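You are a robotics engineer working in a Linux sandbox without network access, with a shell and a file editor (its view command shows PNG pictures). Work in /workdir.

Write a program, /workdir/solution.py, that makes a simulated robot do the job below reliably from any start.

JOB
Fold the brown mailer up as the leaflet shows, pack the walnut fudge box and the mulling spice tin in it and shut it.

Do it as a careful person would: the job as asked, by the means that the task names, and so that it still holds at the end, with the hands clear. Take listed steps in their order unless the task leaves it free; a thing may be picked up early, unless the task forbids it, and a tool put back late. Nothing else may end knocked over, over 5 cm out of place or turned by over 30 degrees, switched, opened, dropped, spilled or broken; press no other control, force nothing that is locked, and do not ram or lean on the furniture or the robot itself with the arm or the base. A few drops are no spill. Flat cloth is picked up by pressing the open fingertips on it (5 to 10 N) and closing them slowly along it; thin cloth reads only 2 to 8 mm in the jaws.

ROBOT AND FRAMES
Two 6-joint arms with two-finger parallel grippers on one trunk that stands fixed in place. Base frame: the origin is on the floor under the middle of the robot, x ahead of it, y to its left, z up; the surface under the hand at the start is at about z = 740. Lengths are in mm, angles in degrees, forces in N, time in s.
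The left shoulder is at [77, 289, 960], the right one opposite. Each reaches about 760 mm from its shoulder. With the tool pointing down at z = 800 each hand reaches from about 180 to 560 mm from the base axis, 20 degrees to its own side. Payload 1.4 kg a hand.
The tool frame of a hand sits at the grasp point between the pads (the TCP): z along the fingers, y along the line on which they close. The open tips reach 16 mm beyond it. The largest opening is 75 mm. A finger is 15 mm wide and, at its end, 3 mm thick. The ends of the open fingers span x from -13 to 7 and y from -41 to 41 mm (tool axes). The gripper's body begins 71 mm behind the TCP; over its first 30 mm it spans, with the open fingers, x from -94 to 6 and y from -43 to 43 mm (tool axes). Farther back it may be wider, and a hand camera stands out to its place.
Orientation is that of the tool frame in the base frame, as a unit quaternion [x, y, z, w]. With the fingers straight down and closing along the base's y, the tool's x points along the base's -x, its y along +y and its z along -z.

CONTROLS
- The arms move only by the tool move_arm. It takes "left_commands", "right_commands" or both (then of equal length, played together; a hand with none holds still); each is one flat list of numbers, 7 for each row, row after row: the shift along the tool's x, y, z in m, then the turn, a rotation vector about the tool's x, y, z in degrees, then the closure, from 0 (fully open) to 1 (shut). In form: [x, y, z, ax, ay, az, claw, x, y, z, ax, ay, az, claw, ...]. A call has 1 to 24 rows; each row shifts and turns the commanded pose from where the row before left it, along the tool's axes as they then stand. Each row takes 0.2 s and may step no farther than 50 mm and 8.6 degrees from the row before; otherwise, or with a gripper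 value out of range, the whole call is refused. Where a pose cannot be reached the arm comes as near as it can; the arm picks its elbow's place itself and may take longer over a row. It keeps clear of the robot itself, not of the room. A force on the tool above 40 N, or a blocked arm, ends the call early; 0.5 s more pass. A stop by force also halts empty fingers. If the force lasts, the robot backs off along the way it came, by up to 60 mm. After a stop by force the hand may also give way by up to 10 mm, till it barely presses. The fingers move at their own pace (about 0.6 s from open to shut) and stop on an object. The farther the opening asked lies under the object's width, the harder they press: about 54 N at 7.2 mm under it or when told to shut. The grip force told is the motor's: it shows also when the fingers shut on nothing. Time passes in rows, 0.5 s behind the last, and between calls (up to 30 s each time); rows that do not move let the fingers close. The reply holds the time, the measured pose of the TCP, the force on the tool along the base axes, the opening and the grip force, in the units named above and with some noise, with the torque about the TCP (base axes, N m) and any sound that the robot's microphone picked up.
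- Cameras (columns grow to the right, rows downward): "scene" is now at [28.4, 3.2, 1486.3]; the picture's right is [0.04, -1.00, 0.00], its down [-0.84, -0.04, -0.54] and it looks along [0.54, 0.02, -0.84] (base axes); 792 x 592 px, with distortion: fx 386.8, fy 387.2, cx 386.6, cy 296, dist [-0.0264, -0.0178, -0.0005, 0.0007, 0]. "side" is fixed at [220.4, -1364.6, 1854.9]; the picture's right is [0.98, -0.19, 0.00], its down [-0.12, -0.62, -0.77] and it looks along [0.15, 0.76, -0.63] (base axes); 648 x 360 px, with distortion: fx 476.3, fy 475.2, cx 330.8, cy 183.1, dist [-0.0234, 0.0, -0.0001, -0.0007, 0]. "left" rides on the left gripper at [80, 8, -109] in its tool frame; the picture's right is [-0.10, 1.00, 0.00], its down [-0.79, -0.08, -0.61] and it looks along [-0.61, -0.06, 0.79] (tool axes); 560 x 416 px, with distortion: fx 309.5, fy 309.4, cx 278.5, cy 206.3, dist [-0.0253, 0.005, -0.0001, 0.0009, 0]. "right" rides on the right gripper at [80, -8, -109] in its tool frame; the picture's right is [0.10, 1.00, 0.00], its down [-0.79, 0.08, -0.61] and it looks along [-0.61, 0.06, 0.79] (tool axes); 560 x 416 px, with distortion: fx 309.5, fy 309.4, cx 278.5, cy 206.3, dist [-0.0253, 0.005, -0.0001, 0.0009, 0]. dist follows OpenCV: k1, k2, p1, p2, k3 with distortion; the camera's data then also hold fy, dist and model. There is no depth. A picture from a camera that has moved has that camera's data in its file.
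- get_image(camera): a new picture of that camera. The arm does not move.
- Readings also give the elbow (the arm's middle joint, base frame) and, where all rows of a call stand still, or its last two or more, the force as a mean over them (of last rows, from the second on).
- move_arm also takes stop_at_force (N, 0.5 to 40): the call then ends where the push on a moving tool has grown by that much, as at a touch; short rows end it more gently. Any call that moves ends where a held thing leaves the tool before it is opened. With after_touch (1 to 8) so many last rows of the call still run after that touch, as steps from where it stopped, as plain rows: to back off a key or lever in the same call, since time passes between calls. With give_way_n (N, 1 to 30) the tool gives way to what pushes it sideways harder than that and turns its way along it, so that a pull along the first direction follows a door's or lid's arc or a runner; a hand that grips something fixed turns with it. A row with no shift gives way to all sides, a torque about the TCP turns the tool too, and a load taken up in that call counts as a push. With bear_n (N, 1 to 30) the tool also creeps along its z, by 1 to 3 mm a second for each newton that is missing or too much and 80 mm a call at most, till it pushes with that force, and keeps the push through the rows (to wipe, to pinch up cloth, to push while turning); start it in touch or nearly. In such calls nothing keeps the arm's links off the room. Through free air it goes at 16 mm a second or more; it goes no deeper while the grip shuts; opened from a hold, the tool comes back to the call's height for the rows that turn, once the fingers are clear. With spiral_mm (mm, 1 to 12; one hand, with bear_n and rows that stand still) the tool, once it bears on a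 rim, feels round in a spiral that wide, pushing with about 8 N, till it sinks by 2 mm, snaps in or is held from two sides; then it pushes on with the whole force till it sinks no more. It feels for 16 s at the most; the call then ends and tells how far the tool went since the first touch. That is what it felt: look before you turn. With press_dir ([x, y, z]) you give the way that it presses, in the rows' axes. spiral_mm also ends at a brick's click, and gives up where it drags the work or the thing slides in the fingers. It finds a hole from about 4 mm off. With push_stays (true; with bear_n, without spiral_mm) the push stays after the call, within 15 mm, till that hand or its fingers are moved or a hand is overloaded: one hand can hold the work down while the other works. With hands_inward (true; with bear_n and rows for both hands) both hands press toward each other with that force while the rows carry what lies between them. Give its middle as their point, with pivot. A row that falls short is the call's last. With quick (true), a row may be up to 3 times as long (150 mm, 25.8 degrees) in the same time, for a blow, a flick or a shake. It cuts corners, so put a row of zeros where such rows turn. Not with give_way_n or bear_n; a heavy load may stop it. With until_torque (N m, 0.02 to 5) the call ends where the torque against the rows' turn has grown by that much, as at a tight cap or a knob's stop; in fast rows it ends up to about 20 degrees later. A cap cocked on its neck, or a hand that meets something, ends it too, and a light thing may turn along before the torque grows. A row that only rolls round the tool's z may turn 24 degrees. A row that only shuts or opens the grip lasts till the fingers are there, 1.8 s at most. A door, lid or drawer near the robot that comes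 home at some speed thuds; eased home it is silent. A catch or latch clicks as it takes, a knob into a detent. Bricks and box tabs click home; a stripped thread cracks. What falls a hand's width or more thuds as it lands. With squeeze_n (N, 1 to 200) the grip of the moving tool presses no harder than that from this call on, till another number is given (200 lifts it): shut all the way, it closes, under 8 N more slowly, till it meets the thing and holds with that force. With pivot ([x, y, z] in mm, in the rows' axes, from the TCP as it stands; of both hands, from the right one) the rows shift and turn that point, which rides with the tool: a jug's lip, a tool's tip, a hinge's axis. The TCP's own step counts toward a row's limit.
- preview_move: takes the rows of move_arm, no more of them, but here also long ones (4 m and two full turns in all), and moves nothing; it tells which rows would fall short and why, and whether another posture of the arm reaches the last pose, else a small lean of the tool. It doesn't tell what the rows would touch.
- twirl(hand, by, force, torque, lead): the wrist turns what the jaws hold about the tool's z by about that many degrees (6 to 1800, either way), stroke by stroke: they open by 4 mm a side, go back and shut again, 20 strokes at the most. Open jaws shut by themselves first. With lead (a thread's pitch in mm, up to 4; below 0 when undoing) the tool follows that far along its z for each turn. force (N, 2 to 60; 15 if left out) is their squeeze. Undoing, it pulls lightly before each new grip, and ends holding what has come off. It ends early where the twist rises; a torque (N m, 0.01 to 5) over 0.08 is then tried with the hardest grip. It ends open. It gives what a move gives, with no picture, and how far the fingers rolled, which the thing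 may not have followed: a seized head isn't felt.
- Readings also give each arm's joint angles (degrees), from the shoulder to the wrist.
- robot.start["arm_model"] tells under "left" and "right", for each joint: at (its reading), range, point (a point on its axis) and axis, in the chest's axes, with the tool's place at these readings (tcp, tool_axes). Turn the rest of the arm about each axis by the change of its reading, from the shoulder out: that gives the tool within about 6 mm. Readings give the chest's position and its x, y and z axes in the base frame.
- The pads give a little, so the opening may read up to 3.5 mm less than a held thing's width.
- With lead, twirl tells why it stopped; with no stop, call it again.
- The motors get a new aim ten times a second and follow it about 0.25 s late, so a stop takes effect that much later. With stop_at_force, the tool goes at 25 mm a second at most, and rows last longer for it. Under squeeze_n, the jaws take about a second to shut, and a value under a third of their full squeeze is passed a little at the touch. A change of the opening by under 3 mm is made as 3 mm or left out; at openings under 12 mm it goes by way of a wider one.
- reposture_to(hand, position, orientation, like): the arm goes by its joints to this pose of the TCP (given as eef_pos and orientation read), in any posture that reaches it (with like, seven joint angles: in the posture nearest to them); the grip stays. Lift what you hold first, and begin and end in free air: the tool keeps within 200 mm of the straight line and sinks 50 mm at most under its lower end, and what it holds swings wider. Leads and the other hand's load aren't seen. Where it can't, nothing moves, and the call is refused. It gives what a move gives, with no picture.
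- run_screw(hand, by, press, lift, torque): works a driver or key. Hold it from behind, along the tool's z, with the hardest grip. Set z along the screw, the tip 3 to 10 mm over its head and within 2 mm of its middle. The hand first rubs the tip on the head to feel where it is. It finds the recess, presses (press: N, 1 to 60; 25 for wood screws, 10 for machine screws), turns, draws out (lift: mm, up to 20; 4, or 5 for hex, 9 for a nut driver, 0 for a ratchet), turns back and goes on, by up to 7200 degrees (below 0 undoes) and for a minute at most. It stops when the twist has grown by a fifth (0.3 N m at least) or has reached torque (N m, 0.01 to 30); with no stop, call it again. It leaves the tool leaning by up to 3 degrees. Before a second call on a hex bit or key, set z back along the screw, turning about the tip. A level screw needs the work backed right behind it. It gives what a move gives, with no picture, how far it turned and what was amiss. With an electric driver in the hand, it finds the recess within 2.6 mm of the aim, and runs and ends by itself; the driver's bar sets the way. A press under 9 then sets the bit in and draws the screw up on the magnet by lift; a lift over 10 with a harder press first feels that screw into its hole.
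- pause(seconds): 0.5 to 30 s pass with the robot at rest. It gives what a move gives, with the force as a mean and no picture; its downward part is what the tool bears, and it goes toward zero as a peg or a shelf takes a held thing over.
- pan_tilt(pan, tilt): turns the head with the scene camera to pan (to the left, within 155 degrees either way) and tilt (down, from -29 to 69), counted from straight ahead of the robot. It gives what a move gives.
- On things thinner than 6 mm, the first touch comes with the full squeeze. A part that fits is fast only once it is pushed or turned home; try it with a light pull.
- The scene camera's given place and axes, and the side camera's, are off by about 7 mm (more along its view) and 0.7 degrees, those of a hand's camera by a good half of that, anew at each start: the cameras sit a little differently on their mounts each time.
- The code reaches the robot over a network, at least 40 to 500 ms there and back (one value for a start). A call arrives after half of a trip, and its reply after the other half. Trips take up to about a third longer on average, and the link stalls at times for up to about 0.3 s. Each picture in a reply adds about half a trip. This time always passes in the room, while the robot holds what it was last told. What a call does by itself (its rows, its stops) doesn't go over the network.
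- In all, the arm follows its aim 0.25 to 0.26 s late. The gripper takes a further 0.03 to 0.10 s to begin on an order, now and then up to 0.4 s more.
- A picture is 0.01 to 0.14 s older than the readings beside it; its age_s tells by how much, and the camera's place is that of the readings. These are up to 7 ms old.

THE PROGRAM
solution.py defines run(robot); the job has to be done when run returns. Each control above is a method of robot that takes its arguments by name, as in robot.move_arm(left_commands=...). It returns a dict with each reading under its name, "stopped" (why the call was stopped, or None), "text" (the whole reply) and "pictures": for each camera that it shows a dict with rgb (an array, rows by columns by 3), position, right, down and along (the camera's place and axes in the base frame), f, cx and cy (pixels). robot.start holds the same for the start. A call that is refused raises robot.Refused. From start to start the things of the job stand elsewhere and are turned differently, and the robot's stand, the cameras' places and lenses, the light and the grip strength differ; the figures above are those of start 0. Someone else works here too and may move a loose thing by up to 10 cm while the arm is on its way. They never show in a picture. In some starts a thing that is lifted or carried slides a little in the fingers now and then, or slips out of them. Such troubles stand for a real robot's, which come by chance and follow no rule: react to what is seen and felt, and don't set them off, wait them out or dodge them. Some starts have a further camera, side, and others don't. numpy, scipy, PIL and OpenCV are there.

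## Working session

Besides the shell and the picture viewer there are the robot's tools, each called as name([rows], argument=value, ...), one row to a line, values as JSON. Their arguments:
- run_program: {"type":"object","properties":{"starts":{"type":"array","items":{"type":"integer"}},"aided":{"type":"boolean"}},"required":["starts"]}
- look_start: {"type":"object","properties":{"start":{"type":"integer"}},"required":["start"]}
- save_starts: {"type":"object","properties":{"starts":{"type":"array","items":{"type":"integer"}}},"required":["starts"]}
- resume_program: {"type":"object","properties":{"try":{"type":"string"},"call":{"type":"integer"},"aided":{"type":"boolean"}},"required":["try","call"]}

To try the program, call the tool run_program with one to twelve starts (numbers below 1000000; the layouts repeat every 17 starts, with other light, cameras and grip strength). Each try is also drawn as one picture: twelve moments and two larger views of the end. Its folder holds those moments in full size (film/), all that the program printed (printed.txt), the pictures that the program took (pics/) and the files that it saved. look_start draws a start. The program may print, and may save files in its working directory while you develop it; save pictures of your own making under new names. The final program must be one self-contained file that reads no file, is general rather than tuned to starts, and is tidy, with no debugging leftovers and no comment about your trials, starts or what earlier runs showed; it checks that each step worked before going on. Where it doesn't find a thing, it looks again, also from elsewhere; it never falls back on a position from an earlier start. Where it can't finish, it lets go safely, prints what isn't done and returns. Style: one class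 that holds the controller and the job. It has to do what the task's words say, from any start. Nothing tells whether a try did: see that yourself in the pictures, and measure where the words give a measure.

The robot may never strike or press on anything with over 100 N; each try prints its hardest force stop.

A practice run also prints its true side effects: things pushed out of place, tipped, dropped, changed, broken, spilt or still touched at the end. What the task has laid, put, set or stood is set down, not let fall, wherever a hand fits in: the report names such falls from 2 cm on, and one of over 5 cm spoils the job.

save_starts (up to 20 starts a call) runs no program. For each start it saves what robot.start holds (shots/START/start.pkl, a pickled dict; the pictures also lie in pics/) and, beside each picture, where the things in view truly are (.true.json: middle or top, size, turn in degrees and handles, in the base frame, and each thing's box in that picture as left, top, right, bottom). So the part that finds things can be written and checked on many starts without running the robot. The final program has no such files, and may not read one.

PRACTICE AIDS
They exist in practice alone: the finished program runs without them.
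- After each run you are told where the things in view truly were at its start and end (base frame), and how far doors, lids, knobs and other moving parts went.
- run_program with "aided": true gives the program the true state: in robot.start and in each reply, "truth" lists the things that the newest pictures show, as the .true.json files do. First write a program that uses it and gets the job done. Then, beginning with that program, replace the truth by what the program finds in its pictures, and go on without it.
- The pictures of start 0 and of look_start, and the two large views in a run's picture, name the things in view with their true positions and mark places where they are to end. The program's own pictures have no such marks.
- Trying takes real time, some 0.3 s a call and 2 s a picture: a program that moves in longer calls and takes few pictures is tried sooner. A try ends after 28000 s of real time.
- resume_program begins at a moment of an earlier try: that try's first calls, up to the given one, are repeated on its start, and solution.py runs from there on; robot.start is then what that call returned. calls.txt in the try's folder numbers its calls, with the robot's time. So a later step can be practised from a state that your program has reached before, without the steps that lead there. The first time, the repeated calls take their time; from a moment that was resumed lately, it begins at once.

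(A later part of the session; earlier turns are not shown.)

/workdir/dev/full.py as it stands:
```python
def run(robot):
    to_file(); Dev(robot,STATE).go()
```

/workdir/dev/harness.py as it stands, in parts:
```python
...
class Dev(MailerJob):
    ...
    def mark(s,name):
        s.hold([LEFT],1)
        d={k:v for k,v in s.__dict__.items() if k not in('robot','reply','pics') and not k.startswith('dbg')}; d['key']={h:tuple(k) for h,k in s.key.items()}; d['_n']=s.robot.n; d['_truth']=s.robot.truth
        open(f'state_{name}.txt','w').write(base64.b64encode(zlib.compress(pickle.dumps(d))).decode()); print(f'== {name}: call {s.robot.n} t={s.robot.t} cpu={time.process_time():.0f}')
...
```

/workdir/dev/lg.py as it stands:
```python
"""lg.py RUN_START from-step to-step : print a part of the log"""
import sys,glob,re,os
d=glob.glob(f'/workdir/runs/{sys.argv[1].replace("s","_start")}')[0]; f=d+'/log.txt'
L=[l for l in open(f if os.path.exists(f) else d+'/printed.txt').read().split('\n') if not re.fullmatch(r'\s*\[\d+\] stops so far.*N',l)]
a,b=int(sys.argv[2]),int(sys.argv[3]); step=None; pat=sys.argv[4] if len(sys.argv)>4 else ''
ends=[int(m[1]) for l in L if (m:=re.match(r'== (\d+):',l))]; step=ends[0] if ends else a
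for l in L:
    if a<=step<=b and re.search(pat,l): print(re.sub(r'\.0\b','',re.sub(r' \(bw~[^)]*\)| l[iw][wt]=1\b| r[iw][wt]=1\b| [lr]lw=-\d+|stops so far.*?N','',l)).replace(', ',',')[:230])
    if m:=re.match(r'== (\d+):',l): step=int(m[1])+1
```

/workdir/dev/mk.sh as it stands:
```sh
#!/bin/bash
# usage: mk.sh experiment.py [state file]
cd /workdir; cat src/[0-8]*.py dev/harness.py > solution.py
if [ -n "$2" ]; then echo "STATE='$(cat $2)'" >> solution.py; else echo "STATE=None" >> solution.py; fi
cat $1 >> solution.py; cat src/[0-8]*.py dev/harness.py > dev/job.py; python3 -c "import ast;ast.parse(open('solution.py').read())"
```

run_program(starts=[22,26,27,28,29,30,31,32,33], aided=true)

```text
start 22: the program ran to its end; ended at 219 s after 134 calls; force stops 0; side effects: none; picture: runs/074_start22/film.png
truly, at the start (base frame, mm): brown mailer middle [413.0, -81.0, 741.0], turned -98.0 degrees; walnut fudge box middle [437.0, 274.0, 750.0], turned -103.0 degrees; brown mailer inside top [416.0, -82.0, 743.0], turned -98.0 degrees; mulling spice tin middle [479.0, -360.0, 749.0], turned -97.0 degrees; brown mailer left front ear middle [341.0, 51.0, 741.0], turned to -0.0 degrees (shut 90.0, open 0.0); brown mailer left wall top middle [435.0, 82.0, 741.0], turned to 0.0 degrees (shut 90.0, open 0.0); brown mailer left outer wall middle [430.0, 48.0, 741.0], turned to -0.0 degrees (shut 90.0, open 0.0); brown mailer left inner wall middle [439.0, 116.0, 741.0], turned to 0.0 degrees (shut 90.0, open 0.0); brown mailer right front ear middle [308.0, -189.0, 741.0], turned to -0.0 degrees (shut 90.0, open 0.0); brown mailer front wall middle [323.0, -69.0, 741.0], turned to 0.0 degrees (shut 90.0, open 0.0); brown mailer right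 wall top middle [390.0, -245.0, 741.0], turned to 0.0 degrees (shut 90.0, open 0.0); brown mailer right outer wall middle [395.0, -210.0, 741.0], turned to -0.0 degrees (shut 90.0, open 0.0); brown mailer right inner wall middle [386.0, -279.0, 741.0], turned to 0.0 degrees (shut 90.0, open 0.0); brown mailer left back ear middle [517.0, 27.0, 741.0], turned to 0.0 degrees (shut 90.0, open 0.0); brown mailer right back ear middle [485.0, -213.0, 741.0], turned to 0.0 degrees (shut 90.0, open 0.0); brown mailer back wall middle [502.0, -93.0, 741.0], turned to -0.0 degrees (shut 90.0, open 0.0)
truly, at the end (base frame, mm): brown mailer middle [412.0, -81.0, 742.0], turned -98.0 degrees; walnut fudge box middle [351.0, 402.0, 750.0], turned 179.0 degrees; brown mailer inside top [416.0, -82.0, 743.0], turned -98.0 degrees; mulling spice tin middle [479.0, -360.0, 749.0], turned -97.0 degrees; brown mailer right inner wall middle [386.0, -279.0, 742.0], turned to -0.0 degrees (shut 90.0, open 0.0); brown mailer right wall top middle [390.0, -245.0, 742.0], turned to 0.1 degrees (shut 90.0, open 0.0); brown mailer right front ear middle [308.0, -189.0, 742.0], turned to 0.0 degrees (shut 90.0, open 0.0); brown mailer right outer wall middle [395.0, -210.0, 742.0], turned to -0.0 degrees (shut 90.0, open 0.0); brown mailer right back ear middle [484.0, -213.0, 742.0], turned to 0.0 degrees (shut 90.0, open 0.0); brown mailer front wall middle [323.0, -69.0, 742.0], turned to -0.0 degrees (shut 90.0, open 0.0); brown mailer right lid wing middle [576.0, -215.0, 741.0], turned to 0.0 degrees (shut 90.0, open 0.0); brown mailer left inner wall middle [439.0, 116.0, 742.0], turned to 0.0 degrees (shut 90.0, open 0.0); brown mailer back wall middle [502.0, -93.0, 741.0], turned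 to 0.0 degrees (shut 90.0, open 0.0)
truly, parts that move: brown mailer left front ear turns from 90 (shut) to 0 (open) degrees: -0 at the start, -0 to -0 on the way, 0 at the end; brown mailer left wall top turns from 90 (shut) to 0 (open) degrees: 0 at the start, 0 to 0.1 on the way, -0 at the end; brown mailer left outer wall turns from 90 (shut) to 0 (open) degrees: -0 at the start, -0 to -0 on the way, 0 at the end; brown mailer left inner wall turns from 90 (shut) to 0 (open) degrees: 0 at the start, 0 to 0 on the way, 0 at the end; brown mailer right front ear turns from 90 (shut) to 0 (open) degrees: -0 at the start, -0 to -0 on the way, 0 at the end; brown mailer front wall turns from 90 (shut) to 0 (open) degrees: 0 at the start, 0 to 0 on the way, -0 at the end; brown mailer right wall top turns from 90 (shut) to 0 (open) degrees: 0 at the start, 0 to 0.1 on the way, 0.1 at the end; brown mailer right outer wall turns from 90 (shut) to 0 (open) degrees: -0 at the start, -0 to -0 on the way, -0 at the end
s.done+=1; s.log.append(f"{s.done}:{s.tries}"); s.mark(str(s.done))
                                                                                                     ~~~~~~^^^^^^^^^^^^^
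  File "solution.py", line 1593, in mark
    open(f'state_{name}.txt','w').write(base64.b64encode(zlib.compress(pickle.dumps(d))).decode()); print(f'== {name}: call {s.robot.n} t={s.robot.t} cpu={time.process_time():.0f}')
                                                                       ~~~~~~~~~~~~^^^
_pickle.PicklingError: Can't pickle <class '<run_path>.Thing'>: import of module '<run_path>' failed

LOG  done 3 t 218.5

start 26: the program ran to its end; ended at 262 s after 134 calls; force stops 0; side effects: none; picture: runs/074_start26/film.png
truly, at the start (base frame, mm): brown mailer middle [405.0, -68.0, 741.0], turned -94.0 degrees; walnut fudge box middle [436.0, 265.0, 750.0], turned -119.0 degrees; brown mailer inside top [409.0, -68.0, 743.0], turned -94.0 degrees; mulling spice tin middle [462.0, -382.0, 749.0], turned -77.0 degrees; brown mailer left front ear middle [324.0, 59.0, 741.0], turned to -0.0 degrees (shut 90.0, open 0.0); brown mailer left wall top middle [416.0, 96.0, 741.0], turned to 0.0 degrees (shut 90.0, open 0.0); brown mailer left outer wall middle [414.0, 61.0, 741.0], turned to -0.0 degrees (shut 90.0, open 0.0); brown mailer left inner wall middle [418.0, 130.0, 741.0], turned to 0.0 degrees (shut 90.0, open 0.0); brown mailer front wall middle [315.0, -62.0, 741.0], turned to 0.0 degrees (shut 90.0, open 0.0); brown mailer left back ear middle [502.0, 47.0, 741.0], turned to 0.0 degrees (shut 90.0, open 0.0); brown mailer right inner wall middle [391.0, -267.0, 741.0], turned to 0.0 degrees (shut 90.0, open 0.0); brown mailer right front ear middle [307.0, -183.0, 741.0], turned to -0.0 degrees (shut 90.0, open 0.0); brown mailer back wall middle [495.0, -74.0, 741.0], turned to -0.0 degrees (shut 90.0, open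 0.0); brown mailer right wall top middle [393.0, -233.0, 741.0], turned to 0.0 degrees (shut 90.0, open 0.0); brown mailer right outer wall middle [396.0, -198.0, 741.0], turned to -0.0 degrees (shut 90.0, open 0.0); brown mailer left lid wing middle [592.0, 29.0, 741.0], turned to 0.0 degrees (shut 90.0, open 0.0)
truly, at the end (base frame, mm): brown mailer middle [405.0, -68.0, 742.0], turned -94.0 degrees; walnut fudge box middle [376.0, 406.0, 750.0], turned 179.0 degrees; brown mailer inside top [409.0, -69.0, 743.0], turned -94.0 degrees; mulling spice tin middle [462.0, -382.0, 749.0], turned -77.0 degrees; brown mailer right inner wall middle [391.0, -267.0, 742.0], turned to -0.0 degrees (shut 90.0, open 0.0); brown mailer right wall top middle [393.0, -233.0, 742.0], turned to 0.1 degrees (shut 90.0, open 0.0); brown mailer right front ear middle [307.0, -183.0, 742.0], turned to 0.0 degrees (shut 90.0, open 0.0); brown mailer right outer wall middle [396.0, -198.0, 742.0], turned to 0.0 degrees (shut 90.0, open 0.0); brown mailer right back ear middle [485.0, -195.0, 742.0], turned to 0.0 degrees (shut 90.0, open 0.0); brown mailer left inner wall middle [418.0, 130.0, 742.0], turned to 0.0 degrees (shut 90.0, open 0.0); brown mailer front wall middle [315.0, -62.0, 741.0], turned to 0.0 degrees (shut 90.0, open 0.0); brown mailer right lid wing middle [577.0, -191.0, 742.0], turned to 0.0 degrees (shut 90.0, open 0.0); brown mailer left wall top middle [416.0, 96.0, 742.0], turned to -0.0 degrees (shut 90.0, open 0.0); brown mailer back wall middle [495.0, -74.0, 741.0], turned to -0.0 degrees (shut 90.0, open 0.0)
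truly, parts that move: brown mailer left front ear turns from 90 (shut) to 0 (open) degrees: -0 at the start, -0 to -0 on the way, 0 at the end; brown mailer left wall top turns from 90 (shut) to 0 (open) degrees: 0 at the start, 0 to 0.1 on the way, -0 at the end; brown mailer left outer wall turns from 90 (shut) to 0 (open) degrees: -0 at the start, -0 to -0 on the way, 0 at the end; brown mailer left inner wall turns from 90 (shut) to 0 (open) degrees: 0 at the start, 0 to 0 on the way, 0 at the end; brown mailer front wall turns from 90 (shut) to 0 (open) degrees: 0 at the start, 0 to 0 on the way, 0 at the end; brown mailer left back ear turns from 90 (shut) to 0 (open) degrees: 0 at the start, 0 to 0 on the way, 0 at the end; brown mailer right inner wall turns from 90 (shut) to 0 (open) degrees: 0 at the start, 0 to 0 on the way, -0 at the end; brown mailer right front ear turns from 90 (shut) to 0 (open) degrees: -0 at the start, -0 to -0 on the way, 0 at the end
s.done+=1; s.log.append(f"{s.done}:{s.tries}"); s.mark(str(s.done))
                                                                                                     ~~~~~~^^^^^^^^^^^^^
  File "solution.py", line 1593, in mark
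    open(f'state_{name}.txt','w').write(base64.b64encode(zlib.compress(pickle.dumps(d))).decode()); print(f'== {name}: call {s.robot.n} t={s.robot.t} cpu={time.process_time():.0f}')
                                                                       ~~~~~~~~~~~~^^^
_pickle.PicklingError: Can't pickle <class '<run_path>.Thing'>: import of module '<run_path>' failed

LOG  done 3 t 262.0

start 27: the program ran to its end; ended at 270 s after 186 calls; force stops 0; side effects: none; picture: runs/074_start27/film.png
truly, at the start (base frame, mm): brown mailer middle [329.0, 89.0, 741.0], turned -58.0 degrees; walnut fudge box middle [350.0, 386.0, 750.0], turned -91.0 degrees; brown mailer inside top [332.0, 92.0, 743.0], turned -58.0 degrees; mulling spice tin middle [342.0, -267.0, 749.0], turned -98.0 degrees; brown mailer right front ear middle [317.0, -60.0, 741.0], turned to -0.0 degrees (shut 90.0, open 0.0); brown mailer front wall middle [252.0, 42.0, 741.0], turned to 0.0 degrees (shut 90.0, open 0.0); brown mailer right outer wall middle [397.0, -21.0, 741.0], turned to -0.0 degrees (shut 90.0, open 0.0); brown mailer right wall top middle [416.0, -51.0, 741.0], turned to 0.0 degrees (shut 90.0, open 0.0); brown mailer right inner wall middle [434.0, -80.0, 741.0], turned to 0.0 degrees (shut 90.0, open 0.0); brown mailer left front ear middle [189.0, 145.0, 741.0], turned to -0.0 degrees (shut 90.0, open 0.0); brown mailer right back ear middle [468.0, 34.0, 741.0], turned to 0.0 degrees (shut 90.0, open 0.0); brown mailer back wall middle [406.0, 137.0, 741.0], turned to -0.0 degrees (shut 90.0, open 0.0); brown mailer left outer wall middle [260.0, 200.0, 741.0], turned to -0.0 degrees (shut 90.0, open 0.0); brown mailer left wall top middle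 [242.0, 230.0, 741.0], turned to 0.0 degrees (shut 90.0, open 0.0); brown mailer left back ear middle [341.0, 239.0, 741.0], turned to 0.0 degrees (shut 90.0, open 0.0); brown mailer left inner wall middle [224.0, 259.0, 741.0], turned to 0.0 degrees (shut 90.0, open 0.0)
truly, at the end (base frame, mm): brown mailer middle [329.0, 91.0, 742.0], turned -58.0 degrees; walnut fudge box middle [350.0, 386.0, 750.0], turned -91.0 degrees; brown mailer inside top [333.0, 93.0, 743.0], turned -58.0 degrees; mulling spice tin middle [343.0, -385.0, 749.0], turned 180.0 degrees; brown mailer left inner wall middle [225.0, 261.0, 742.0], turned to -0.0 degrees (shut 90.0, open 0.0); brown mailer left wall top middle [243.0, 232.0, 742.0], turned to 0.1 degrees (shut 90.0, open 0.0); brown mailer left back ear middle [342.0, 241.0, 742.0], turned to 0.0 degrees (shut 90.0, open 0.0); brown mailer left lid wing middle [425.0, 280.0, 742.0], turned to 0.0 degrees (shut 90.0, open 0.0); brown mailer left outer wall middle [261.0, 202.0, 742.0], turned to 0.0 degrees (shut 90.0, open 0.0); teal t-shirt middle [556.0, -529.0, 774.0], its own corners (two of the hem, then the upper outer ends) [[556.0, -598.0, 742.0], [557.0, -541.0, 741.0], [650.0, -501.0, 741.0], [475.0, -588.0, 745.0]], the middle of its top edge [562.0, -438.0, 741.0], 21% lying open; brown mailer left front ear middle [190.0, 148.0, 742.0], turned to 0.0 degrees (shut 90.0, open 0.0); brown mailer back wall middle [407.0, 139.0, 742.0], turned to 0.0 degrees (shut 90.0, open 0.0); brown mailer lid middle [482.0, 185.0, 742.0], turned to -0.0 degrees (shut 90.0, open 0.0); brown mailer tuck flap middle [555.0, 230.0, 741.0], turned to 0.0 degrees (shut 90.0, open 0.0); brown mailer right front ear middle [317.0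, -59.0, 742.0], turned to 0.0 degrees (shut 90.0, open 0.0); brown mailer front wall middle [252.0, 44.0, 742.0], turned to -0.0 degrees (shut 90.0, open 0.0)
truly, parts that move: brown mailer right front ear turns from 90 (shut) to 0 (open) degrees: -0 at the start, -0 to -0 on the way, 0 at the end; brown mailer front wall turns from 90 (shut) to 0 (open) degrees: 0 at the start, 0 to 0 on the way, -0 at the end; brown mailer right outer wall turns from 90 (shut) to 0 (open) degrees: -0 at the start, -0 to -0 on the way, 0 at the end; brown mailer right wall top turns from 90 (shut) to 0 (open) degrees: 0 at the start, 0 to 0 on the way, 0 at the end; brown mailer right inner wall turns from 90 (shut) to 0 (open) degrees: 0 at the start, 0 to 0 on the way, 0 at the end; brown mailer left front ear turns from 90 (shut) to 0 (open) degrees: -0 at the start, -0 to -0 on the way, 0 at the end; brown mailer right back ear turns from 90 (shut) to 0 (open) degrees: 0 at the start, 0 to 0 on the way, 0 at the end; brown mailer back wall turns from 90 (shut) to 0 (open) degrees: -0 at the start, -0 to -0 on the way, 0 at the end
s.done+=1; s.log.append(f"{s.done}:{s.tries}"); s.mark(str(s.done))
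                                                                                                     ~~~~~~^^^^^^^^^^^^^
  File "solution.py", line 1593, in mark
    open(f'state_{name}.txt','w').write(base64.b64encode(zlib.compress(pickle.dumps(d))).decode()); print(f'== {name}: call {s.robot.n} t={s.robot.t} cpu={time.process_time():.0f}')
                                                                       ~~~~~~~~~~~~^^^
_pickle.PicklingError: Can't pickle <class '<run_path>.Thing'>: import of module '<run_path>' failed

LOG 1:2 done 3 t 269.5

start 28: the program ran to its end; ended at 227 s after 136 calls; force stops 0; side effects: none; picture: runs/074_start28/film.png
truly, at the start (base frame, mm): brown mailer middle [319.0, 28.0, 741.0], turned -129.0 degrees; walnut fudge box middle [363.0, 383.0, 750.0], turned -102.0 degrees; brown mailer inside top [322.0, 26.0, 743.0], turned -129.0 degrees; mulling spice tin middle [357.0, -271.0, 749.0], turned -78.0 degrees; brown mailer right back ear middle [312.0, -122.0, 741.0], turned to 0.0 degrees (shut 90.0, open 0.0); brown mailer back wall middle [390.0, -29.0, 741.0], turned to -0.0 degrees (shut 90.0, open 0.0); brown mailer right outer wall middle [237.0, -73.0, 741.0], turned to -0.0 degrees (shut 90.0, open 0.0); brown mailer right lid wing middle [390.0, -171.0, 741.0], turned to 0.0 degrees (shut 90.0, open 0.0); brown mailer right wall top middle [215.0, -100.0, 741.0], turned to 0.0 degrees (shut 90.0, open 0.0); brown mailer lid middle [459.0, -85.0, 741.0], turned to -0.0 degrees (shut 90.0, open 0.0); brown mailer right inner wall middle [194.0, -127.0, 741.0], turned to 0.0 degrees (shut 90.0, open 0.0); brown mailer right front ear middle [174.0, -10.0, 741.0], turned to -0.0 degrees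 (shut 90.0, open 0.0); brown mailer front wall middle [249.0, 85.0, 741.0], turned to 0.0 degrees (shut 90.0, open 0.0); brown mailer left front ear middle [326.0, 178.0, 741.0], turned to -0.0 degrees (shut 90.0, open 0.0); brown mailer left back ear middle [465.0, 66.0, 741.0], turned to 0.0 degrees (shut 90.0, open 0.0); brown mailer tuck flap middle [525.0, -139.0, 741.0], turned to -0.0 degrees (shut 90.0, open 0.0)
truly, at the end (base frame, mm): brown mailer middle [319.0, 28.0, 742.0], turned -129.0 degrees; walnut fudge box middle [362.0, 392.0, 750.0], turned 179.0 degrees; brown mailer inside top [322.0, 26.0, 743.0], turned -129.0 degrees; mulling spice tin middle [358.0, -377.0, 749.0], turned -2.0 degrees; brown mailer left front ear middle [326.0, 178.0, 742.0], turned to 0.0 degrees (shut 90.0, open 0.0); teal t-shirt middle [556.0, -529.0, 774.0], its own corners (two of the hem, then the upper outer ends) [[556.0, -598.0, 742.0], [557.0, -541.0, 741.0], [650.0, -501.0, 741.0], [475.0, -588.0, 745.0]], the middle of its top edge [562.0, -438.0, 741.0], 21% lying open; brown mailer right lid wing middle [390.0, -171.0, 742.0], turned to 0.0 degrees (shut 90.0, open 0.0); brown mailer left inner wall middle [444.0, 183.0, 742.0], turned to -0.0 degrees (shut 90.0, open 0.0); brown mailer right back ear middle [312.0, -122.0, 742.0], turned to 0.0 degrees (shut 90.0, open 0.0); brown mailer right inner wall middle [194.0, -127.0, 742.0], turned to 0.0 degrees (shut 90.0, open 0.0); brown mailer left wall top middle [423.0, 156.0, 742.0], turned to 0.1 degrees (shut 90.0, open 0.0); brown mailer right wall top middle [215.0, -100.0, 742.0], turned to 0.1 degrees (shut 90.0, open 0.0); brown mailer left outer wall middle [401.0, 129.0, 741.0], turned to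 -0.0 degrees (shut 90.0, open 0.0); brown mailer right outer wall middle [237.0, -73.0, 742.0], turned to 0.0 degrees (shut 90.0, open 0.0); brown mailer front wall middle [249.0, 85.0, 742.0], turned to 0.0 degrees (shut 90.0, open 0.0); brown mailer tuck flap middle [525.0, -139.0, 742.0], turned to -0.0 degrees (shut 90.0, open 0.0)
truly, parts that move: brown mailer right back ear turns from 90 (shut) to 0 (open) degrees: 0 at the start, 0 to 0 on the way, 0 at the end; brown mailer back wall turns from 90 (shut) to 0 (open) degrees: -0 at the start, -0 to -0 on the way, -0 at the end; brown mailer right outer wall turns from 90 (shut) to 0 (open) degrees: -0 at the start, -0 to -0 on the way, 0 at the end; brown mailer right lid wing turns from 90 (shut) to 0 (open) degrees: 0 at the start, 0 to 0 on the way, 0 at the end; brown mailer right wall top turns from 90 (shut) to 0 (open) degrees: 0 at the start, 0 to 0.1 on the way, 0.1 at the end; brown mailer lid turns from 90 (shut) to 0 (open) degrees: -0 at the start, -0 to -0 on the way, 0 at the end; brown mailer right inner wall turns from 90 (shut) to 0 (open) degrees: 0 at the start, 0 to 0 on the way, 0 at the end; brown mailer right front ear turns from 90 (shut) to 0 (open) degrees: -0 at the start, -0 to -0 on the way, 0 at the end
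s.done+=1; s.log.append(f"{s.done}:{s.tries}"); s.mark(str(s.done))
                                                                                                     ~~~~~~^^^^^^^^^^^^^
  File "solution.py", line 1593, in mark
    open(f'state_{name}.txt','w').write(base64.b64encode(zlib.compress(pickle.dumps(d))).decode()); print(f'== {name}: call {s.robot.n} t={s.robot.t} cpu={time.process_time():.0f}')
                                                                       ~~~~~~~~~~~~^^^
_pickle.PicklingError: Can't pickle <class '<run_path>.Thing'>: import of module '<run_path>' failed

LOG  done 3 t 227.0

start 29: the program ran to its end; ended at 207 s after 133 calls; force stops 0; side effects: none; picture: runs/074_start29/film.png
truly, at the start (base frame, mm): brown mailer middle [325.0, 164.0, 741.0], turned -85.0 degrees; walnut fudge box middle [372.0, 461.0, 750.0], turned -97.0 degrees; brown mailer inside top [329.0, 165.0, 743.0], turned -85.0 degrees; mulling spice tin middle [345.0, -169.0, 749.0], turned -118.0 degrees; brown mailer right front ear middle [247.0, 36.0, 741.0], turned to -0.0 degrees (shut 90.0, open 0.0); brown mailer left inner wall middle [308.0, 363.0, 741.0], turned to 0.0 degrees (shut 90.0, open 0.0); brown mailer right wall top middle [339.0, 0.0, 741.0], turned to 0.0 degrees (shut 90.0, open 0.0); brown mailer right outer wall middle [336.0, 35.0, 741.0], turned to -0.0 degrees (shut 90.0, open 0.0); brown mailer right inner wall middle [342.0, -34.0, 741.0], turned to 0.0 degrees (shut 90.0, open 0.0); brown mailer left wall top middle [311.0, 329.0, 741.0], turned to 0.0 degrees (shut 90.0, open 0.0); brown mailer left outer wall middle [314.0, 294.0, 741.0], turned to -0.0 degrees (shut 90.0, open 0.0);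 brown mailer front wall middle [235.0, 157.0, 741.0], turned to 0.0 degrees (shut 90.0, open 0.0); brown mailer left back ear middle [403.0, 293.0, 741.0], turned to 0.0 degrees (shut 90.0, open 0.0); brown mailer right back ear middle [424.0, 51.0, 741.0], turned to 0.0 degrees (shut 90.0, open 0.0); brown mailer left front ear middle [226.0, 277.0, 741.0], turned to -0.0 degrees (shut 90.0, open 0.0); brown mailer back wall middle [415.0, 172.0, 741.0], turned to -0.0 degrees (shut 90.0, open 0.0)
truly, at the end (base frame, mm): brown mailer middle [325.0, 164.0, 742.0], turned -85.0 degrees; walnut fudge box middle [372.0, 461.0, 750.0], turned -97.0 degrees; brown mailer inside top [329.0, 165.0, 743.0], turned -85.0 degrees; mulling spice tin middle [347.0, -373.0, 749.0], turned 179.0 degrees; brown mailer left inner wall middle [308.0, 363.0, 742.0], turned to -0.0 degrees (shut 90.0, open 0.0); brown mailer left wall top middle [311.0, 329.0, 742.0], turned to 0.1 degrees (shut 90.0, open 0.0); brown mailer left outer wall middle [314.0, 294.0, 742.0], turned to 0.0 degrees (shut 90.0, open 0.0); brown mailer left front ear middle [226.0, 278.0, 742.0], turned to 0.0 degrees (shut 90.0, open 0.0); brown mailer left back ear middle [403.0, 293.0, 742.0], turned to 0.0 degrees (shut 90.0, open 0.0); teal t-shirt middle [556.0, -429.0, 774.0], its own corners (two of the hem, then the upper outer ends) [[557.0, -498.0, 742.0], [557.0, -441.0, 741.0], [650.0, -401.0, 741.0], [475.0, -488.0, 745.0]], the middle of its top edge [562.0, -338.0, 741.0], 21% lying open; brown mailer left lid wing middle [495.0, 290.0, 742.0], turned to 0.0 degrees (shut 90.0, open 0.0); brown mailer front wall middle [235.0, 157.0, 742.0], turned to -0.0 degrees (shut 90.0, open 0.0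); brown mailer back wall middle [415.0, 172.0, 742.0], turned to 0.0 degrees (shut 90.0, open 0.0); brown mailer lid middle [504.0, 180.0, 742.0], turned to -0.0 degrees (shut 90.0, open 0.0); brown mailer right inner wall middle [342.0, -34.0, 742.0], turned to 0.0 degrees (shut 90.0, open 0.0)
truly, parts that move: brown mailer right front ear turns from 90 (shut) to 0 (open) degrees: -0 at the start, -0 to -0 on the way, 0 at the end; brown mailer left inner wall turns from 90 (shut) to 0 (open) degrees: 0 at the start, 0 to 0 on the way, -0 at the end; brown mailer right wall top turns from 90 (shut) to 0 (open) degrees: 0 at the start, 0 to 0 on the way, -0 at the end; brown mailer right outer wall turns from 90 (shut) to 0 (open) degrees: -0 at the start, -0 to -0 on the way, -0 at the end; brown mailer right inner wall turns from 90 (shut) to 0 (open) degrees: 0 at the start, 0 to 0 on the way, 0 at the end; brown mailer left wall top turns from 90 (shut) to 0 (open) degrees: 0 at the start, 0 to 0.1 on the way, 0.1 at the end; brown mailer left outer wall turns from 90 (shut) to 0 (open) degrees: -0 at the start, -0 to -0 on the way, 0 at the end; brown mailer front wall turns from 90 (shut) to 0 (open) degrees: 0 at the start, 0 to 0 on the way, -0 at the end
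s.done+=1; s.log.append(f"{s.done}:{s.tries}"); s.mark(str(s.done))
                                                                                                     ~~~~~~^^^^^^^^^^^^^
  File "solution.py", line 1593, in mark
    open(f'state_{name}.txt','w').write(base64.b64encode(zlib.compress(pickle.dumps(d))).decode()); print(f'== {name}: call {s.robot.n} t={s.robot.t} cpu={time.process_time():.0f}')
                                                                       ~~~~~~~~~~~~^^^
_pickle.PicklingError: Can't pickle <class '<run_path>.Thing'>: import of module '<run_path>' failed

LOG  done 3 t 206.7

start 30: the program ran to its end; ended at 222 s after 136 calls; force stops 0; side effects: none; picture: runs/074_start30/film.png
truly, at the start (base frame, mm): brown mailer middle [303.0, -9.0, 741.0], turned -91.0 degrees; walnut fudge box middle [345.0, 327.0, 750.0], turned -78.0 degrees; brown mailer inside top [307.0, -9.0, 743.0], turned -91.0 degrees; mulling spice tin middle [355.0, -322.0, 749.0], turned -82.0 degrees; brown mailer left wall top middle [305.0, 156.0, 741.0], turned to 0.0 degrees (shut 90.0, open 0.0); brown mailer left back ear middle [394.0, 111.0, 741.0], turned to 0.0 degrees (shut 90.0, open 0.0); brown mailer left inner wall middle [306.0, 190.0, 741.0], turned to 0.0 degrees (shut 90.0, open 0.0); brown mailer left outer wall middle [305.0, 121.0, 741.0], turned to -0.0 degrees (shut 90.0, open 0.0); brown mailer left lid wing middle [485.0, 99.0, 741.0], turned to 0.0 degrees (shut 90.0, open 0.0); brown mailer left front ear middle [216.0, 114.0, 741.0], turned to -0.0 degrees (shut 90.0, open 0.0); brown mailer right outer wall middle [301.0, -139.0, 741.0], turned to -0.0 degrees (shut 90.0, open 0.0); brown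 mailer right wall top middle [300.0, -174.0, 741.0], turned to 0.0 degrees (shut 90.0, open 0.0); brown mailer back wall middle [393.0, -10.0, 741.0], turned to -0.0 degrees (shut 90.0, open 0.0); brown mailer right inner wall middle [299.0, -208.0, 741.0], turned to 0.0 degrees (shut 90.0, open 0.0); brown mailer right front ear middle [212.0, -129.0, 741.0], turned to -0.0 degrees (shut 90.0, open 0.0); brown mailer right back ear middle [390.0, -131.0, 741.0], turned to 0.0 degrees (shut 90.0, open 0.0)
truly, at the end (base frame, mm): brown mailer middle [303.0, -9.0, 742.0], turned -91.0 degrees; walnut fudge box middle [359.0, 386.0, 750.0], turned -1.0 degrees; brown mailer inside top [307.0, -9.0, 743.0], turned -91.0 degrees; mulling spice tin middle [353.0, -382.0, 749.0], turned 0.0 degrees; brown mailer right inner wall middle [299.0, -208.0, 742.0], turned to 0.0 degrees (shut 90.0, open 0.0); brown mailer left inner wall middle [306.0, 190.0, 742.0], turned to -0.0 degrees (shut 90.0, open 0.0); brown mailer right wall top middle [300.0, -174.0, 742.0], turned to 0.1 degrees (shut 90.0, open 0.0); brown mailer left wall top middle [305.0, 156.0, 742.0], turned to 0.1 degrees (shut 90.0, open 0.0); brown mailer right outer wall middle [301.0, -139.0, 742.0], turned to 0.0 degrees (shut 90.0, open 0.0); teal t-shirt middle [556.0, -579.0, 774.0], its own corners (two of the hem, then the upper outer ends) [[556.0, -648.0, 742.0], [557.0, -591.0, 741.0], [650.0, -551.0, 741.0], [475.0, -638.0, 745.0]], the middle of its top edge [562.0, -488.0, 741.0], 21% lying open; brown mailer right front ear middle [212.0, -129.0, 742.0], turned to -0.0 degrees (shut 90.0, open 0.0); brown mailer left outer wall middle [305.0, 121.0, 742.0], turned to 0.0 degrees (shut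 90.0, open 0.0); brown mailer right back ear middle [390.0, -132.0, 742.0], turned to 0.0 degrees (shut 90.0, open 0.0); brown mailer left front ear middle [215.0, 114.0, 742.0], turned to -0.0 degrees (shut 90.0, open 0.0); brown mailer left back ear middle [394.0, 111.0, 742.0], turned to 0.0 degrees (shut 90.0, open 0.0); brown mailer right lid wing middle [481.0, -122.0, 742.0], turned to 0.0 degrees (shut 90.0, open 0.0)
truly, parts that move: brown mailer left wall top turns from 90 (shut) to 0 (open) degrees: 0 at the start, 0 to 0.1 on the way, 0.1 at the end; brown mailer left back ear turns from 90 (shut) to 0 (open) degrees: 0 at the start, 0 to 0 on the way, 0 at the end; brown mailer left inner wall turns from 90 (shut) to 0 (open) degrees: 0 at the start, 0 to 0 on the way, -0 at the end; brown mailer left outer wall turns from 90 (shut) to 0 (open) degrees: -0 at the start, -0 to -0 on the way, 0 at the end; brown mailer left lid wing turns from 90 (shut) to 0 (open) degrees: 0 at the start, 0 to 0 on the way, 0 at the end; brown mailer left front ear turns from 90 (shut) to 0 (open) degrees: -0 at the start, -0 to -0 on the way, -0 at the end; brown mailer right outer wall turns from 90 (shut) to 0 (open) degrees: -0 at the start, -0 to -0 on the way, 0 at the end; brown mailer right wall top turns from 90 (shut) to 0 (open) degrees: 0 at the start, 0 to 0.1 on the way, 0.1 at the end
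s.done+=1; s.log.append(f"{s.done}:{s.tries}"); s.mark(str(s.done))
                                                                                                     ~~~~~~^^^^^^^^^^^^^
  File "solution.py", line 1593, in mark
    open(f'state_{name}.txt','w').write(base64.b64encode(zlib.compress(pickle.dumps(d))).decode()); print(f'== {name}: call {s.robot.n} t={s.robot.t} cpu={time.process_time():.0f}')
                                                                       ~~~~~~~~~~~~^^^
_pickle.PicklingError: Can't pickle <class '<run_path>.Thing'>: import of module '<run_path>' failed

LOG  done 3 t 222.0

start 31: the program ran to its end; ended at 244 s after 135 calls; force stops 0; side effects: none; picture: runs/074_start31/film.png
truly, at the start (base frame, mm): brown mailer middle [449.0, -8.0, 741.0], turned -80.0 degrees; walnut fudge box middle [451.0, 338.0, 750.0], turned -81.0 degrees; brown mailer inside top [453.0, -7.0, 743.0], turned -80.0 degrees; mulling spice tin middle [464.0, -319.0, 749.0], turned -83.0 degrees; brown mailer left front ear middle [341.0, 97.0, 741.0], turned to -0.0 degrees (shut 90.0, open 0.0); brown mailer right front ear middle [382.0, -142.0, 741.0], turned to -0.0 degrees (shut 90.0, open 0.0); brown mailer front wall middle [360.0, -23.0, 741.0], turned to 0.0 degrees (shut 90.0, open 0.0); brown mailer left outer wall middle [427.0, 121.0, 741.0], turned to -0.0 degrees (shut 90.0, open 0.0); brown mailer left wall top middle [421.0, 155.0, 741.0], turned to 0.0 degrees (shut 90.0, open 0.0); brown mailer left inner wall middle [416.0, 189.0, 741.0], turned to 0.0 degrees (shut 90.0, open 0.0); brown mailer right outer wall middle [471.0, -136.0, 741.0], turned to -0.0 degrees (shut 90.0, open 0.0); brown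 mailer right wall top middle [477.0, -170.0, 741.0], turned to 0.0 degrees (shut 90.0, open 0.0); brown mailer right inner wall middle [483.0, -204.0, 741.0], turned to 0.0 degrees (shut 90.0, open 0.0); brown mailer left back ear middle [517.0, 127.0, 741.0], turned to 0.0 degrees (shut 90.0, open 0.0); brown mailer right back ear middle [558.0, -112.0, 741.0], turned to 0.0 degrees (shut 90.0, open 0.0); brown mailer back wall middle [539.0, 8.0, 741.0], turned to -0.0 degrees (shut 90.0, open 0.0)
truly, at the end (base frame, mm): brown mailer middle [449.0, -8.0, 742.0], turned -80.0 degrees; walnut fudge box middle [363.0, 389.0, 750.0], turned 0.0 degrees; brown mailer inside top [453.0, -7.0, 743.0], turned -80.0 degrees; mulling spice tin middle [359.0, -379.0, 749.0], turned -1.0 degrees; brown mailer left inner wall middle [416.0, 189.0, 742.0], turned to 0.0 degrees (shut 90.0, open 0.0); brown mailer right inner wall middle [483.0, -204.0, 742.0], turned to 0.0 degrees (shut 90.0, open 0.0); brown mailer right front ear middle [382.0, -142.0, 742.0], turned to 0.0 degrees (shut 90.0, open 0.0); brown mailer left wall top middle [421.0, 155.0, 742.0], turned to -0.0 degrees (shut 90.0, open 0.0); brown mailer right wall top middle [477.0, -170.0, 741.0], turned to -0.0 degrees (shut 90.0, open 0.0); brown mailer left front ear middle [341.0, 97.0, 742.0], turned to 0.0 degrees (shut 90.0, open 0.0); brown mailer left outer wall middle [427.0, 121.0, 742.0], turned to 0.0 degrees (shut 90.0, open 0.0); brown mailer right outer wall middle [471.0, -136.0, 742.0], turned to 0.0 degrees (shut 90.0, open 0.0); brown mailer left back ear middle [517.0, 127.0, 742.0], turned to 0.0 degrees (shut 90.0, open 0.0); teal t-shirt middle [656.0, -579.0, 774.0], its own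 corners (two of the hem, then the upper outer ends) [[656.0, -648.0, 742.0], [657.0, -591.0, 741.0], [750.0, -551.0, 741.0], [575.0, -638.0, 745.0]], the middle of its top edge [662.0, -488.0, 741.0], 21% lying open
truly, parts that move: brown mailer left front ear turns from 90 (shut) to 0 (open) degrees: -0 at the start, -0 to -0 on the way, 0 at the end; brown mailer right front ear turns from 90 (shut) to 0 (open) degrees: -0 at the start, -0 to -0 on the way, 0 at the end; brown mailer front wall turns from 90 (shut) to 0 (open) degrees: 0 at the start, 0 to 0 on the way, 0 at the end; brown mailer left outer wall turns from 90 (shut) to 0 (open) degrees: -0 at the start, -0 to -0 on the way, 0 at the end; brown mailer left wall top turns from 90 (shut) to 0 (open) degrees: 0 at the start, 0 to 0.1 on the way, -0 at the end; brown mailer left inner wall turns from 90 (shut) to 0 (open) degrees: 0 at the start, 0 to 0 on the way, 0 at the end; brown mailer right outer wall turns from 90 (shut) to 0 (open) degrees: -0 at the start, -0 to -0 on the way, 0 at the end; brown mailer right wall top turns from 90 (shut) to 0 (open) degrees: 0 at the start, 0 to 0.1 on the way, -0 at the end
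s.done+=1; s.log.append(f"{s.done}:{s.tries}"); s.mark(str(s.done))
                                                                                                     ~~~~~~^^^^^^^^^^^^^
  File "solution.py", line 1593, in mark
    open(f'state_{name}.txt','w').write(base64.b64encode(zlib.compress(pickle.dumps(d))).decode()); print(f'== {name}: call {s.robot.n} t={s.robot.t} cpu={time.process_time():.0f}')
                                                                       ~~~~~~~~~~~~^^^
_pickle.PicklingError: Can't pickle <class '<run_path>.Thing'>: import of module '<run_path>' failed

LOG  done 3 t 244.2

start 32: the program ran to its end; ended at 200 s after 139 calls; force stops 0; side effects: none; picture: runs/074_start32/film.png
truly, at the start (base frame, mm): brown mailer middle [282.0, -49.0, 741.0], turned -109.0 degrees; walnut fudge box middle [312.0, 255.0, 750.0], turned -90.0 degrees; brown mailer inside top [285.0, -51.0, 743.0], turned -109.0 degrees; mulling spice tin middle [316.0, -357.0, 749.0], turned -82.0 degrees; brown mailer right back ear middle [326.0, -193.0, 741.0], turned to 0.0 degrees (shut 90.0, open 0.0); brown mailer right lid wing middle [415.0, -213.0, 741.0], turned to 0.0 degrees (shut 90.0, open 0.0); brown mailer right outer wall middle [239.0, -172.0, 741.0], turned to -0.0 degrees (shut 90.0, open 0.0); brown mailer right wall top middle [227.0, -205.0, 741.0], turned to 0.0 degrees (shut 90.0, open 0.0); brown mailer back wall middle [367.0, -79.0, 741.0], turned to -0.0 degrees (shut 90.0, open 0.0); brown mailer right inner wall middle [216.0, -237.0, 741.0], turned to 0.0 degrees (shut 90.0, open 0.0); brown mailer lid middle [451.0, -109.0, 741.0], turned to -0.0 degrees (shut 90.0, open 0.0); brown mailer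 left front ear middle [237.0, 94.0, 741.0], turned to -0.0 degrees (shut 90.0, open 0.0); brown mailer left outer wall middle [324.0, 73.0, 741.0], turned to -0.0 degrees (shut 90.0, open 0.0); brown mailer left wall top middle [336.0, 106.0, 741.0], turned to 0.0 degrees (shut 90.0, open 0.0); brown mailer left inner wall middle [347.0, 139.0, 741.0], turned to 0.0 degrees (shut 90.0, open 0.0); brown mailer front wall middle [196.0, -20.0, 741.0], turned to 0.0 degrees (shut 90.0, open 0.0)
truly, at the end (base frame, mm): brown mailer middle [282.0, -49.0, 742.0], turned -109.0 degrees; walnut fudge box middle [355.0, 374.0, 750.0], turned 180.0 degrees; brown mailer inside top [285.0, -51.0, 743.0], turned -109.0 degrees; mulling spice tin middle [348.0, -396.0, 749.0], turned 0.0 degrees; brown mailer right inner wall middle [216.0, -237.0, 742.0], turned to 0.0 degrees (shut 90.0, open 0.0); brown mailer right wall top middle [227.0, -205.0, 742.0], turned to 0.1 degrees (shut 90.0, open 0.0); brown mailer right back ear middle [326.0, -193.0, 742.0], turned to 0.0 degrees (shut 90.0, open 0.0); brown mailer right outer wall middle [239.0, -172.0, 742.0], turned to 0.0 degrees (shut 90.0, open 0.0); brown mailer right lid wing middle [415.0, -213.0, 742.0], turned to 0.0 degrees (shut 90.0, open 0.0); teal t-shirt middle [506.0, -629.0, 774.0], its own corners (two of the hem, then the upper outer ends) [[506.0, -698.0, 742.0], [507.0, -641.0, 741.0], [600.0, -601.0, 741.0], [425.0, -688.0, 745.0]], the middle of its top edge [512.0, -538.0, 741.0], 21% lying open; brown mailer left inner wall middle [347.0, 139.0, 742.0], turned to -0.0 degrees (shut 90.0, open 0.0); brown mailer left wall top middle [336.0, 106.0, 742.0], turned to 0.1 degrees (shut 90.0, open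 0.0); brown mailer left front ear middle [237.0, 94.0, 741.0], turned to -0.0 degrees (shut 90.0, open 0.0); brown mailer left outer wall middle [324.0, 73.0, 742.0], turned to 0.0 degrees (shut 90.0, open 0.0); brown mailer back wall middle [367.0, -79.0, 742.0], turned to -0.0 degrees (shut 90.0, open 0.0); brown mailer lid middle [451.0, -109.0, 742.0], turned to 0.0 degrees (shut 90.0, open 0.0)
truly, parts that move: brown mailer right back ear turns from 90 (shut) to 0 (open) degrees: 0 at the start, 0 to 0 on the way, 0 at the end; brown mailer right lid wing turns from 90 (shut) to 0 (open) degrees: 0 at the start, 0 to 0 on the way, 0 at the end; brown mailer right outer wall turns from 90 (shut) to 0 (open) degrees: -0 at the start, -0 to -0 on the way, 0 at the end; brown mailer right wall top turns from 90 (shut) to 0 (open) degrees: 0 at the start, 0 to 0.1 on the way, 0.1 at the end; brown mailer back wall turns from 90 (shut) to 0 (open) degrees: -0 at the start, -0 to -0 on the way, -0 at the end; brown mailer right inner wall turns from 90 (shut) to 0 (open) degrees: 0 at the start, 0 to 0 on the way, 0 at the end; brown mailer lid turns from 90 (shut) to 0 (open) degrees: -0 at the start, -0 to -0 on the way, 0 at the end; brown mailer left front ear turns from 90 (shut) to 0 (open) degrees: -0 at the start, -0 to -0 on the way, -0 at the end
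s.done+=1; s.log.append(f"{s.done}:{s.tries}"); s.mark(str(s.done))
                                                                                                     ~~~~~~^^^^^^^^^^^^^
  File "solution.py", line 1593, in mark
    open(f'state_{name}.txt','w').write(base64.b64encode(zlib.compress(pickle.dumps(d))).decode()); print(f'== {name}: call {s.robot.n} t={s.robot.t} cpu={time.process_time():.0f}')
                                                                       ~~~~~~~~~~~~^^^
_pickle.PicklingError: Can't pickle <class '<run_path>.Thing'>: import of module '<run_path>' failed

LOG  done 3 t 199.9

start 33: the program ran to its end; ended at 186 s after 133 calls; force stops 0; side effects: none; picture: runs/074_start33/film.png
truly, at the start (base frame, mm): brown mailer middle [333.0, 19.0, 741.0], turned -67.0 degrees; walnut fudge box middle [362.0, 380.0, 750.0], turned -79.0 degrees; brown mailer inside top [337.0, 20.0, 743.0], turned -67.0 degrees; mulling spice tin middle [371.0, -276.0, 749.0], turned -96.0 degrees; brown mailer front wall middle [250.0, -16.0, 741.0], turned to 0.0 degrees (shut 90.0, open 0.0); brown mailer right front ear middle [298.0, -128.0, 741.0], turned to -0.0 degrees (shut 90.0, open 0.0); brown mailer left outer wall middle [283.0, 138.0, 741.0], turned to -0.0 degrees (shut 90.0, open 0.0); brown mailer left wall top middle [269.0, 171.0, 741.0], turned to 0.0 degrees (shut 90.0, open 0.0); brown mailer right outer wall middle [384.0, -101.0, 741.0], turned to -0.0 degrees (shut 90.0, open 0.0); brown mailer left inner wall middle [256.0, 202.0, 741.0], turned to 0.0 degrees (shut 90.0, open 0.0); brown mailer left back ear middle [369.0, 165.0, 741.0], turned to 0.0 degrees (shut 90.0, open 0.0); brown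 mailer right wall top middle [397.0, -133.0, 741.0], turned to 0.0 degrees (shut 90.0, open 0.0); brown mailer left front ear middle [204.0, 96.0, 741.0], turned to -0.0 degrees (shut 90.0, open 0.0); brown mailer right inner wall middle [411.0, -165.0, 741.0], turned to 0.0 degrees (shut 90.0, open 0.0); brown mailer back wall middle [417.0, 54.0, 741.0], turned to -0.0 degrees (shut 90.0, open 0.0); brown mailer right back ear middle [463.0, -59.0, 741.0], turned to 0.0 degrees (shut 90.0, open 0.0)
truly, at the end (base frame, mm): brown mailer middle [333.0, 19.0, 742.0], turned -67.0 degrees; walnut fudge box middle [362.0, 380.0, 750.0], turned -79.0 degrees; brown mailer inside top [337.0, 20.0, 743.0], turned -67.0 degrees; mulling spice tin middle [364.0, -398.0, 749.0], turned -180.0 degrees; brown mailer left inner wall middle [256.0, 202.0, 742.0], turned to -0.0 degrees (shut 90.0, open 0.0); brown mailer left wall top middle [269.0, 171.0, 742.0], turned to 0.1 degrees (shut 90.0, open 0.0); teal t-shirt middle [557.0, -529.0, 774.0], its own corners (two of the hem, then the upper outer ends) [[557.0, -598.0, 742.0], [557.0, -541.0, 741.0], [651.0, -500.0, 741.0], [475.0, -588.0, 745.0]], the middle of its top edge [562.0, -438.0, 741.0], 21% lying open; brown mailer left back ear middle [369.0, 165.0, 742.0], turned to 0.0 degrees (shut 90.0, open 0.0); brown mailer left outer wall middle [283.0, 138.0, 742.0], turned to 0.1 degrees (shut 90.0, open 0.0); brown mailer left lid wing middle [457.0, 190.0, 741.0], turned to 0.0 degrees (shut 90.0, open 0.0); brown mailer right inner wall middle [411.0, -165.0, 742.0], turned to 0.0 degrees (shut 90.0, open 0.0); brown mailer right front ear middle [298.0, -128.0, 742.0], turned to 0.0 degrees (shut 90.0,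 open 0.0); brown mailer right wall top middle [397.0, -133.0, 742.0], turned to 0.1 degrees (shut 90.0, open 0.0); brown mailer left front ear middle [204.0, 96.0, 742.0], turned to 0.0 degrees (shut 90.0, open 0.0); brown mailer right outer wall middle [384.0, -101.0, 742.0], turned to 0.0 degrees (shut 90.0, open 0.0); brown mailer back wall middle [417.0, 54.0, 741.0], turned to -0.0 degrees (shut 90.0, open 0.0)
truly, parts that move: brown mailer front wall turns from 90 (shut) to 0 (open) degrees: 0 at the start, 0 to 0 on the way, -0 at the end; brown mailer right front ear turns from 90 (shut) to 0 (open) degrees: -0 at the start, -0 to -0 on the way, 0 at the end; brown mailer left outer wall turns from 90 (shut) to 0 (open) degrees: -0 at the start, -0 to 0.1 on the way, 0.1 at the end; brown mailer left wall top turns from 90 (shut) to 0 (open) degrees: 0 at the start, 0 to 0.1 on the way, 0.1 at the end; brown mailer right outer wall turns from 90 (shut) to 0 (open) degrees: -0 at the start, -0 to -0 on the way, 0 at the end; brown mailer left inner wall turns from 90 (shut) to 0 (open) degrees: 0 at the start, 0 to 0 on the way, -0 at the end; brown mailer left back ear turns from 90 (shut) to 0 (open) degrees: 0 at the start, 0 to 0 on the way, 0 at the end; brown mailer right wall top turns from 90 (shut) to 0 (open) degrees: 0 at the start, 0 to 0.1 on the way, 0.1 at the end
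s.done+=1; s.log.append(f"{s.done}:{s.tries}"); s.mark(str(s.done))
                                                                                                     ~~~~~~^^^^^^^^^^^^^
  File "solution.py", line 1593, in mark
    open(f'state_{name}.txt','w').write(base64.b64encode(zlib.compress(pickle.dumps(d))).decode()); print(f'== {name}: call {s.robot.n} t={s.robot.t} cpu={time.process_time():.0f}')
                                                                       ~~~~~~~~~~~~^^^
_pickle.PicklingError: Can't pickle <class '<run_path>.Thing'>: import of module '<run_path>' failed

LOG  done 3 t 185.5
```

```bash
cd /workdir; sed -i "s/if k not in('robot','reply','pics') and/if k not in('robot','reply','pics','cargo','stowed') and/" dev/harness.py; dev/mk.sh dev/full.py; python3 dev/lg.py 074s27 1 1 | cut -c1-190 | head -14; grep -h "cal [lr]" runs/074*/log.txt | awk '{printf "%s/%s/%s/%s ", $4,$6,$8,$10}'
```

```text
blank [338.  90.] [ 6.8 -1.6 21.5  0.1 -0.4  0. ] off[0.  0.  0.6]
## measure the left arm
  [52] left hand out of reach,approached as far as the arm can: row 4 (row 4: the arm would meet the robot's body; short by 3 mm and 1 degrees)
measure the left arm: a move was cut short (out of reach)
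60 true box[329,91,32,0] survey 0.83 off[ 0.4 -0.4  0.2]
   cal left sights 12 tips 2 touches 2 miss 1.3 [-0.5  0.7 -0.   3.5 -0.9 -1.2 23.5  0.1 -3.7  0.2 -1. ]
   drift left [1.3,-1.3,-1.7,-0.8,-0.7,0] left 0.5
112 true  survey 0.83 off[ 0.3 -0.4  0.2]
== 1: call 113 t=166 cpu=14
12/2/3/1.7 12/2/3/1.3 11/2/3/1.5 12/2/3/1.7 12/2/2/1.3 12/2/3/1.6 12/2/3/1.5 11/2/3/1.3 12/2/2/1.3 12/2/3/1.2 12/2/3/1.4 11/2/3/1.5 12/2/3/1.5 12/2/3/1.3 12/2/3/1.5 12/2/3/1.4 12/2/3/1.7 12/2/3/1.3 
```

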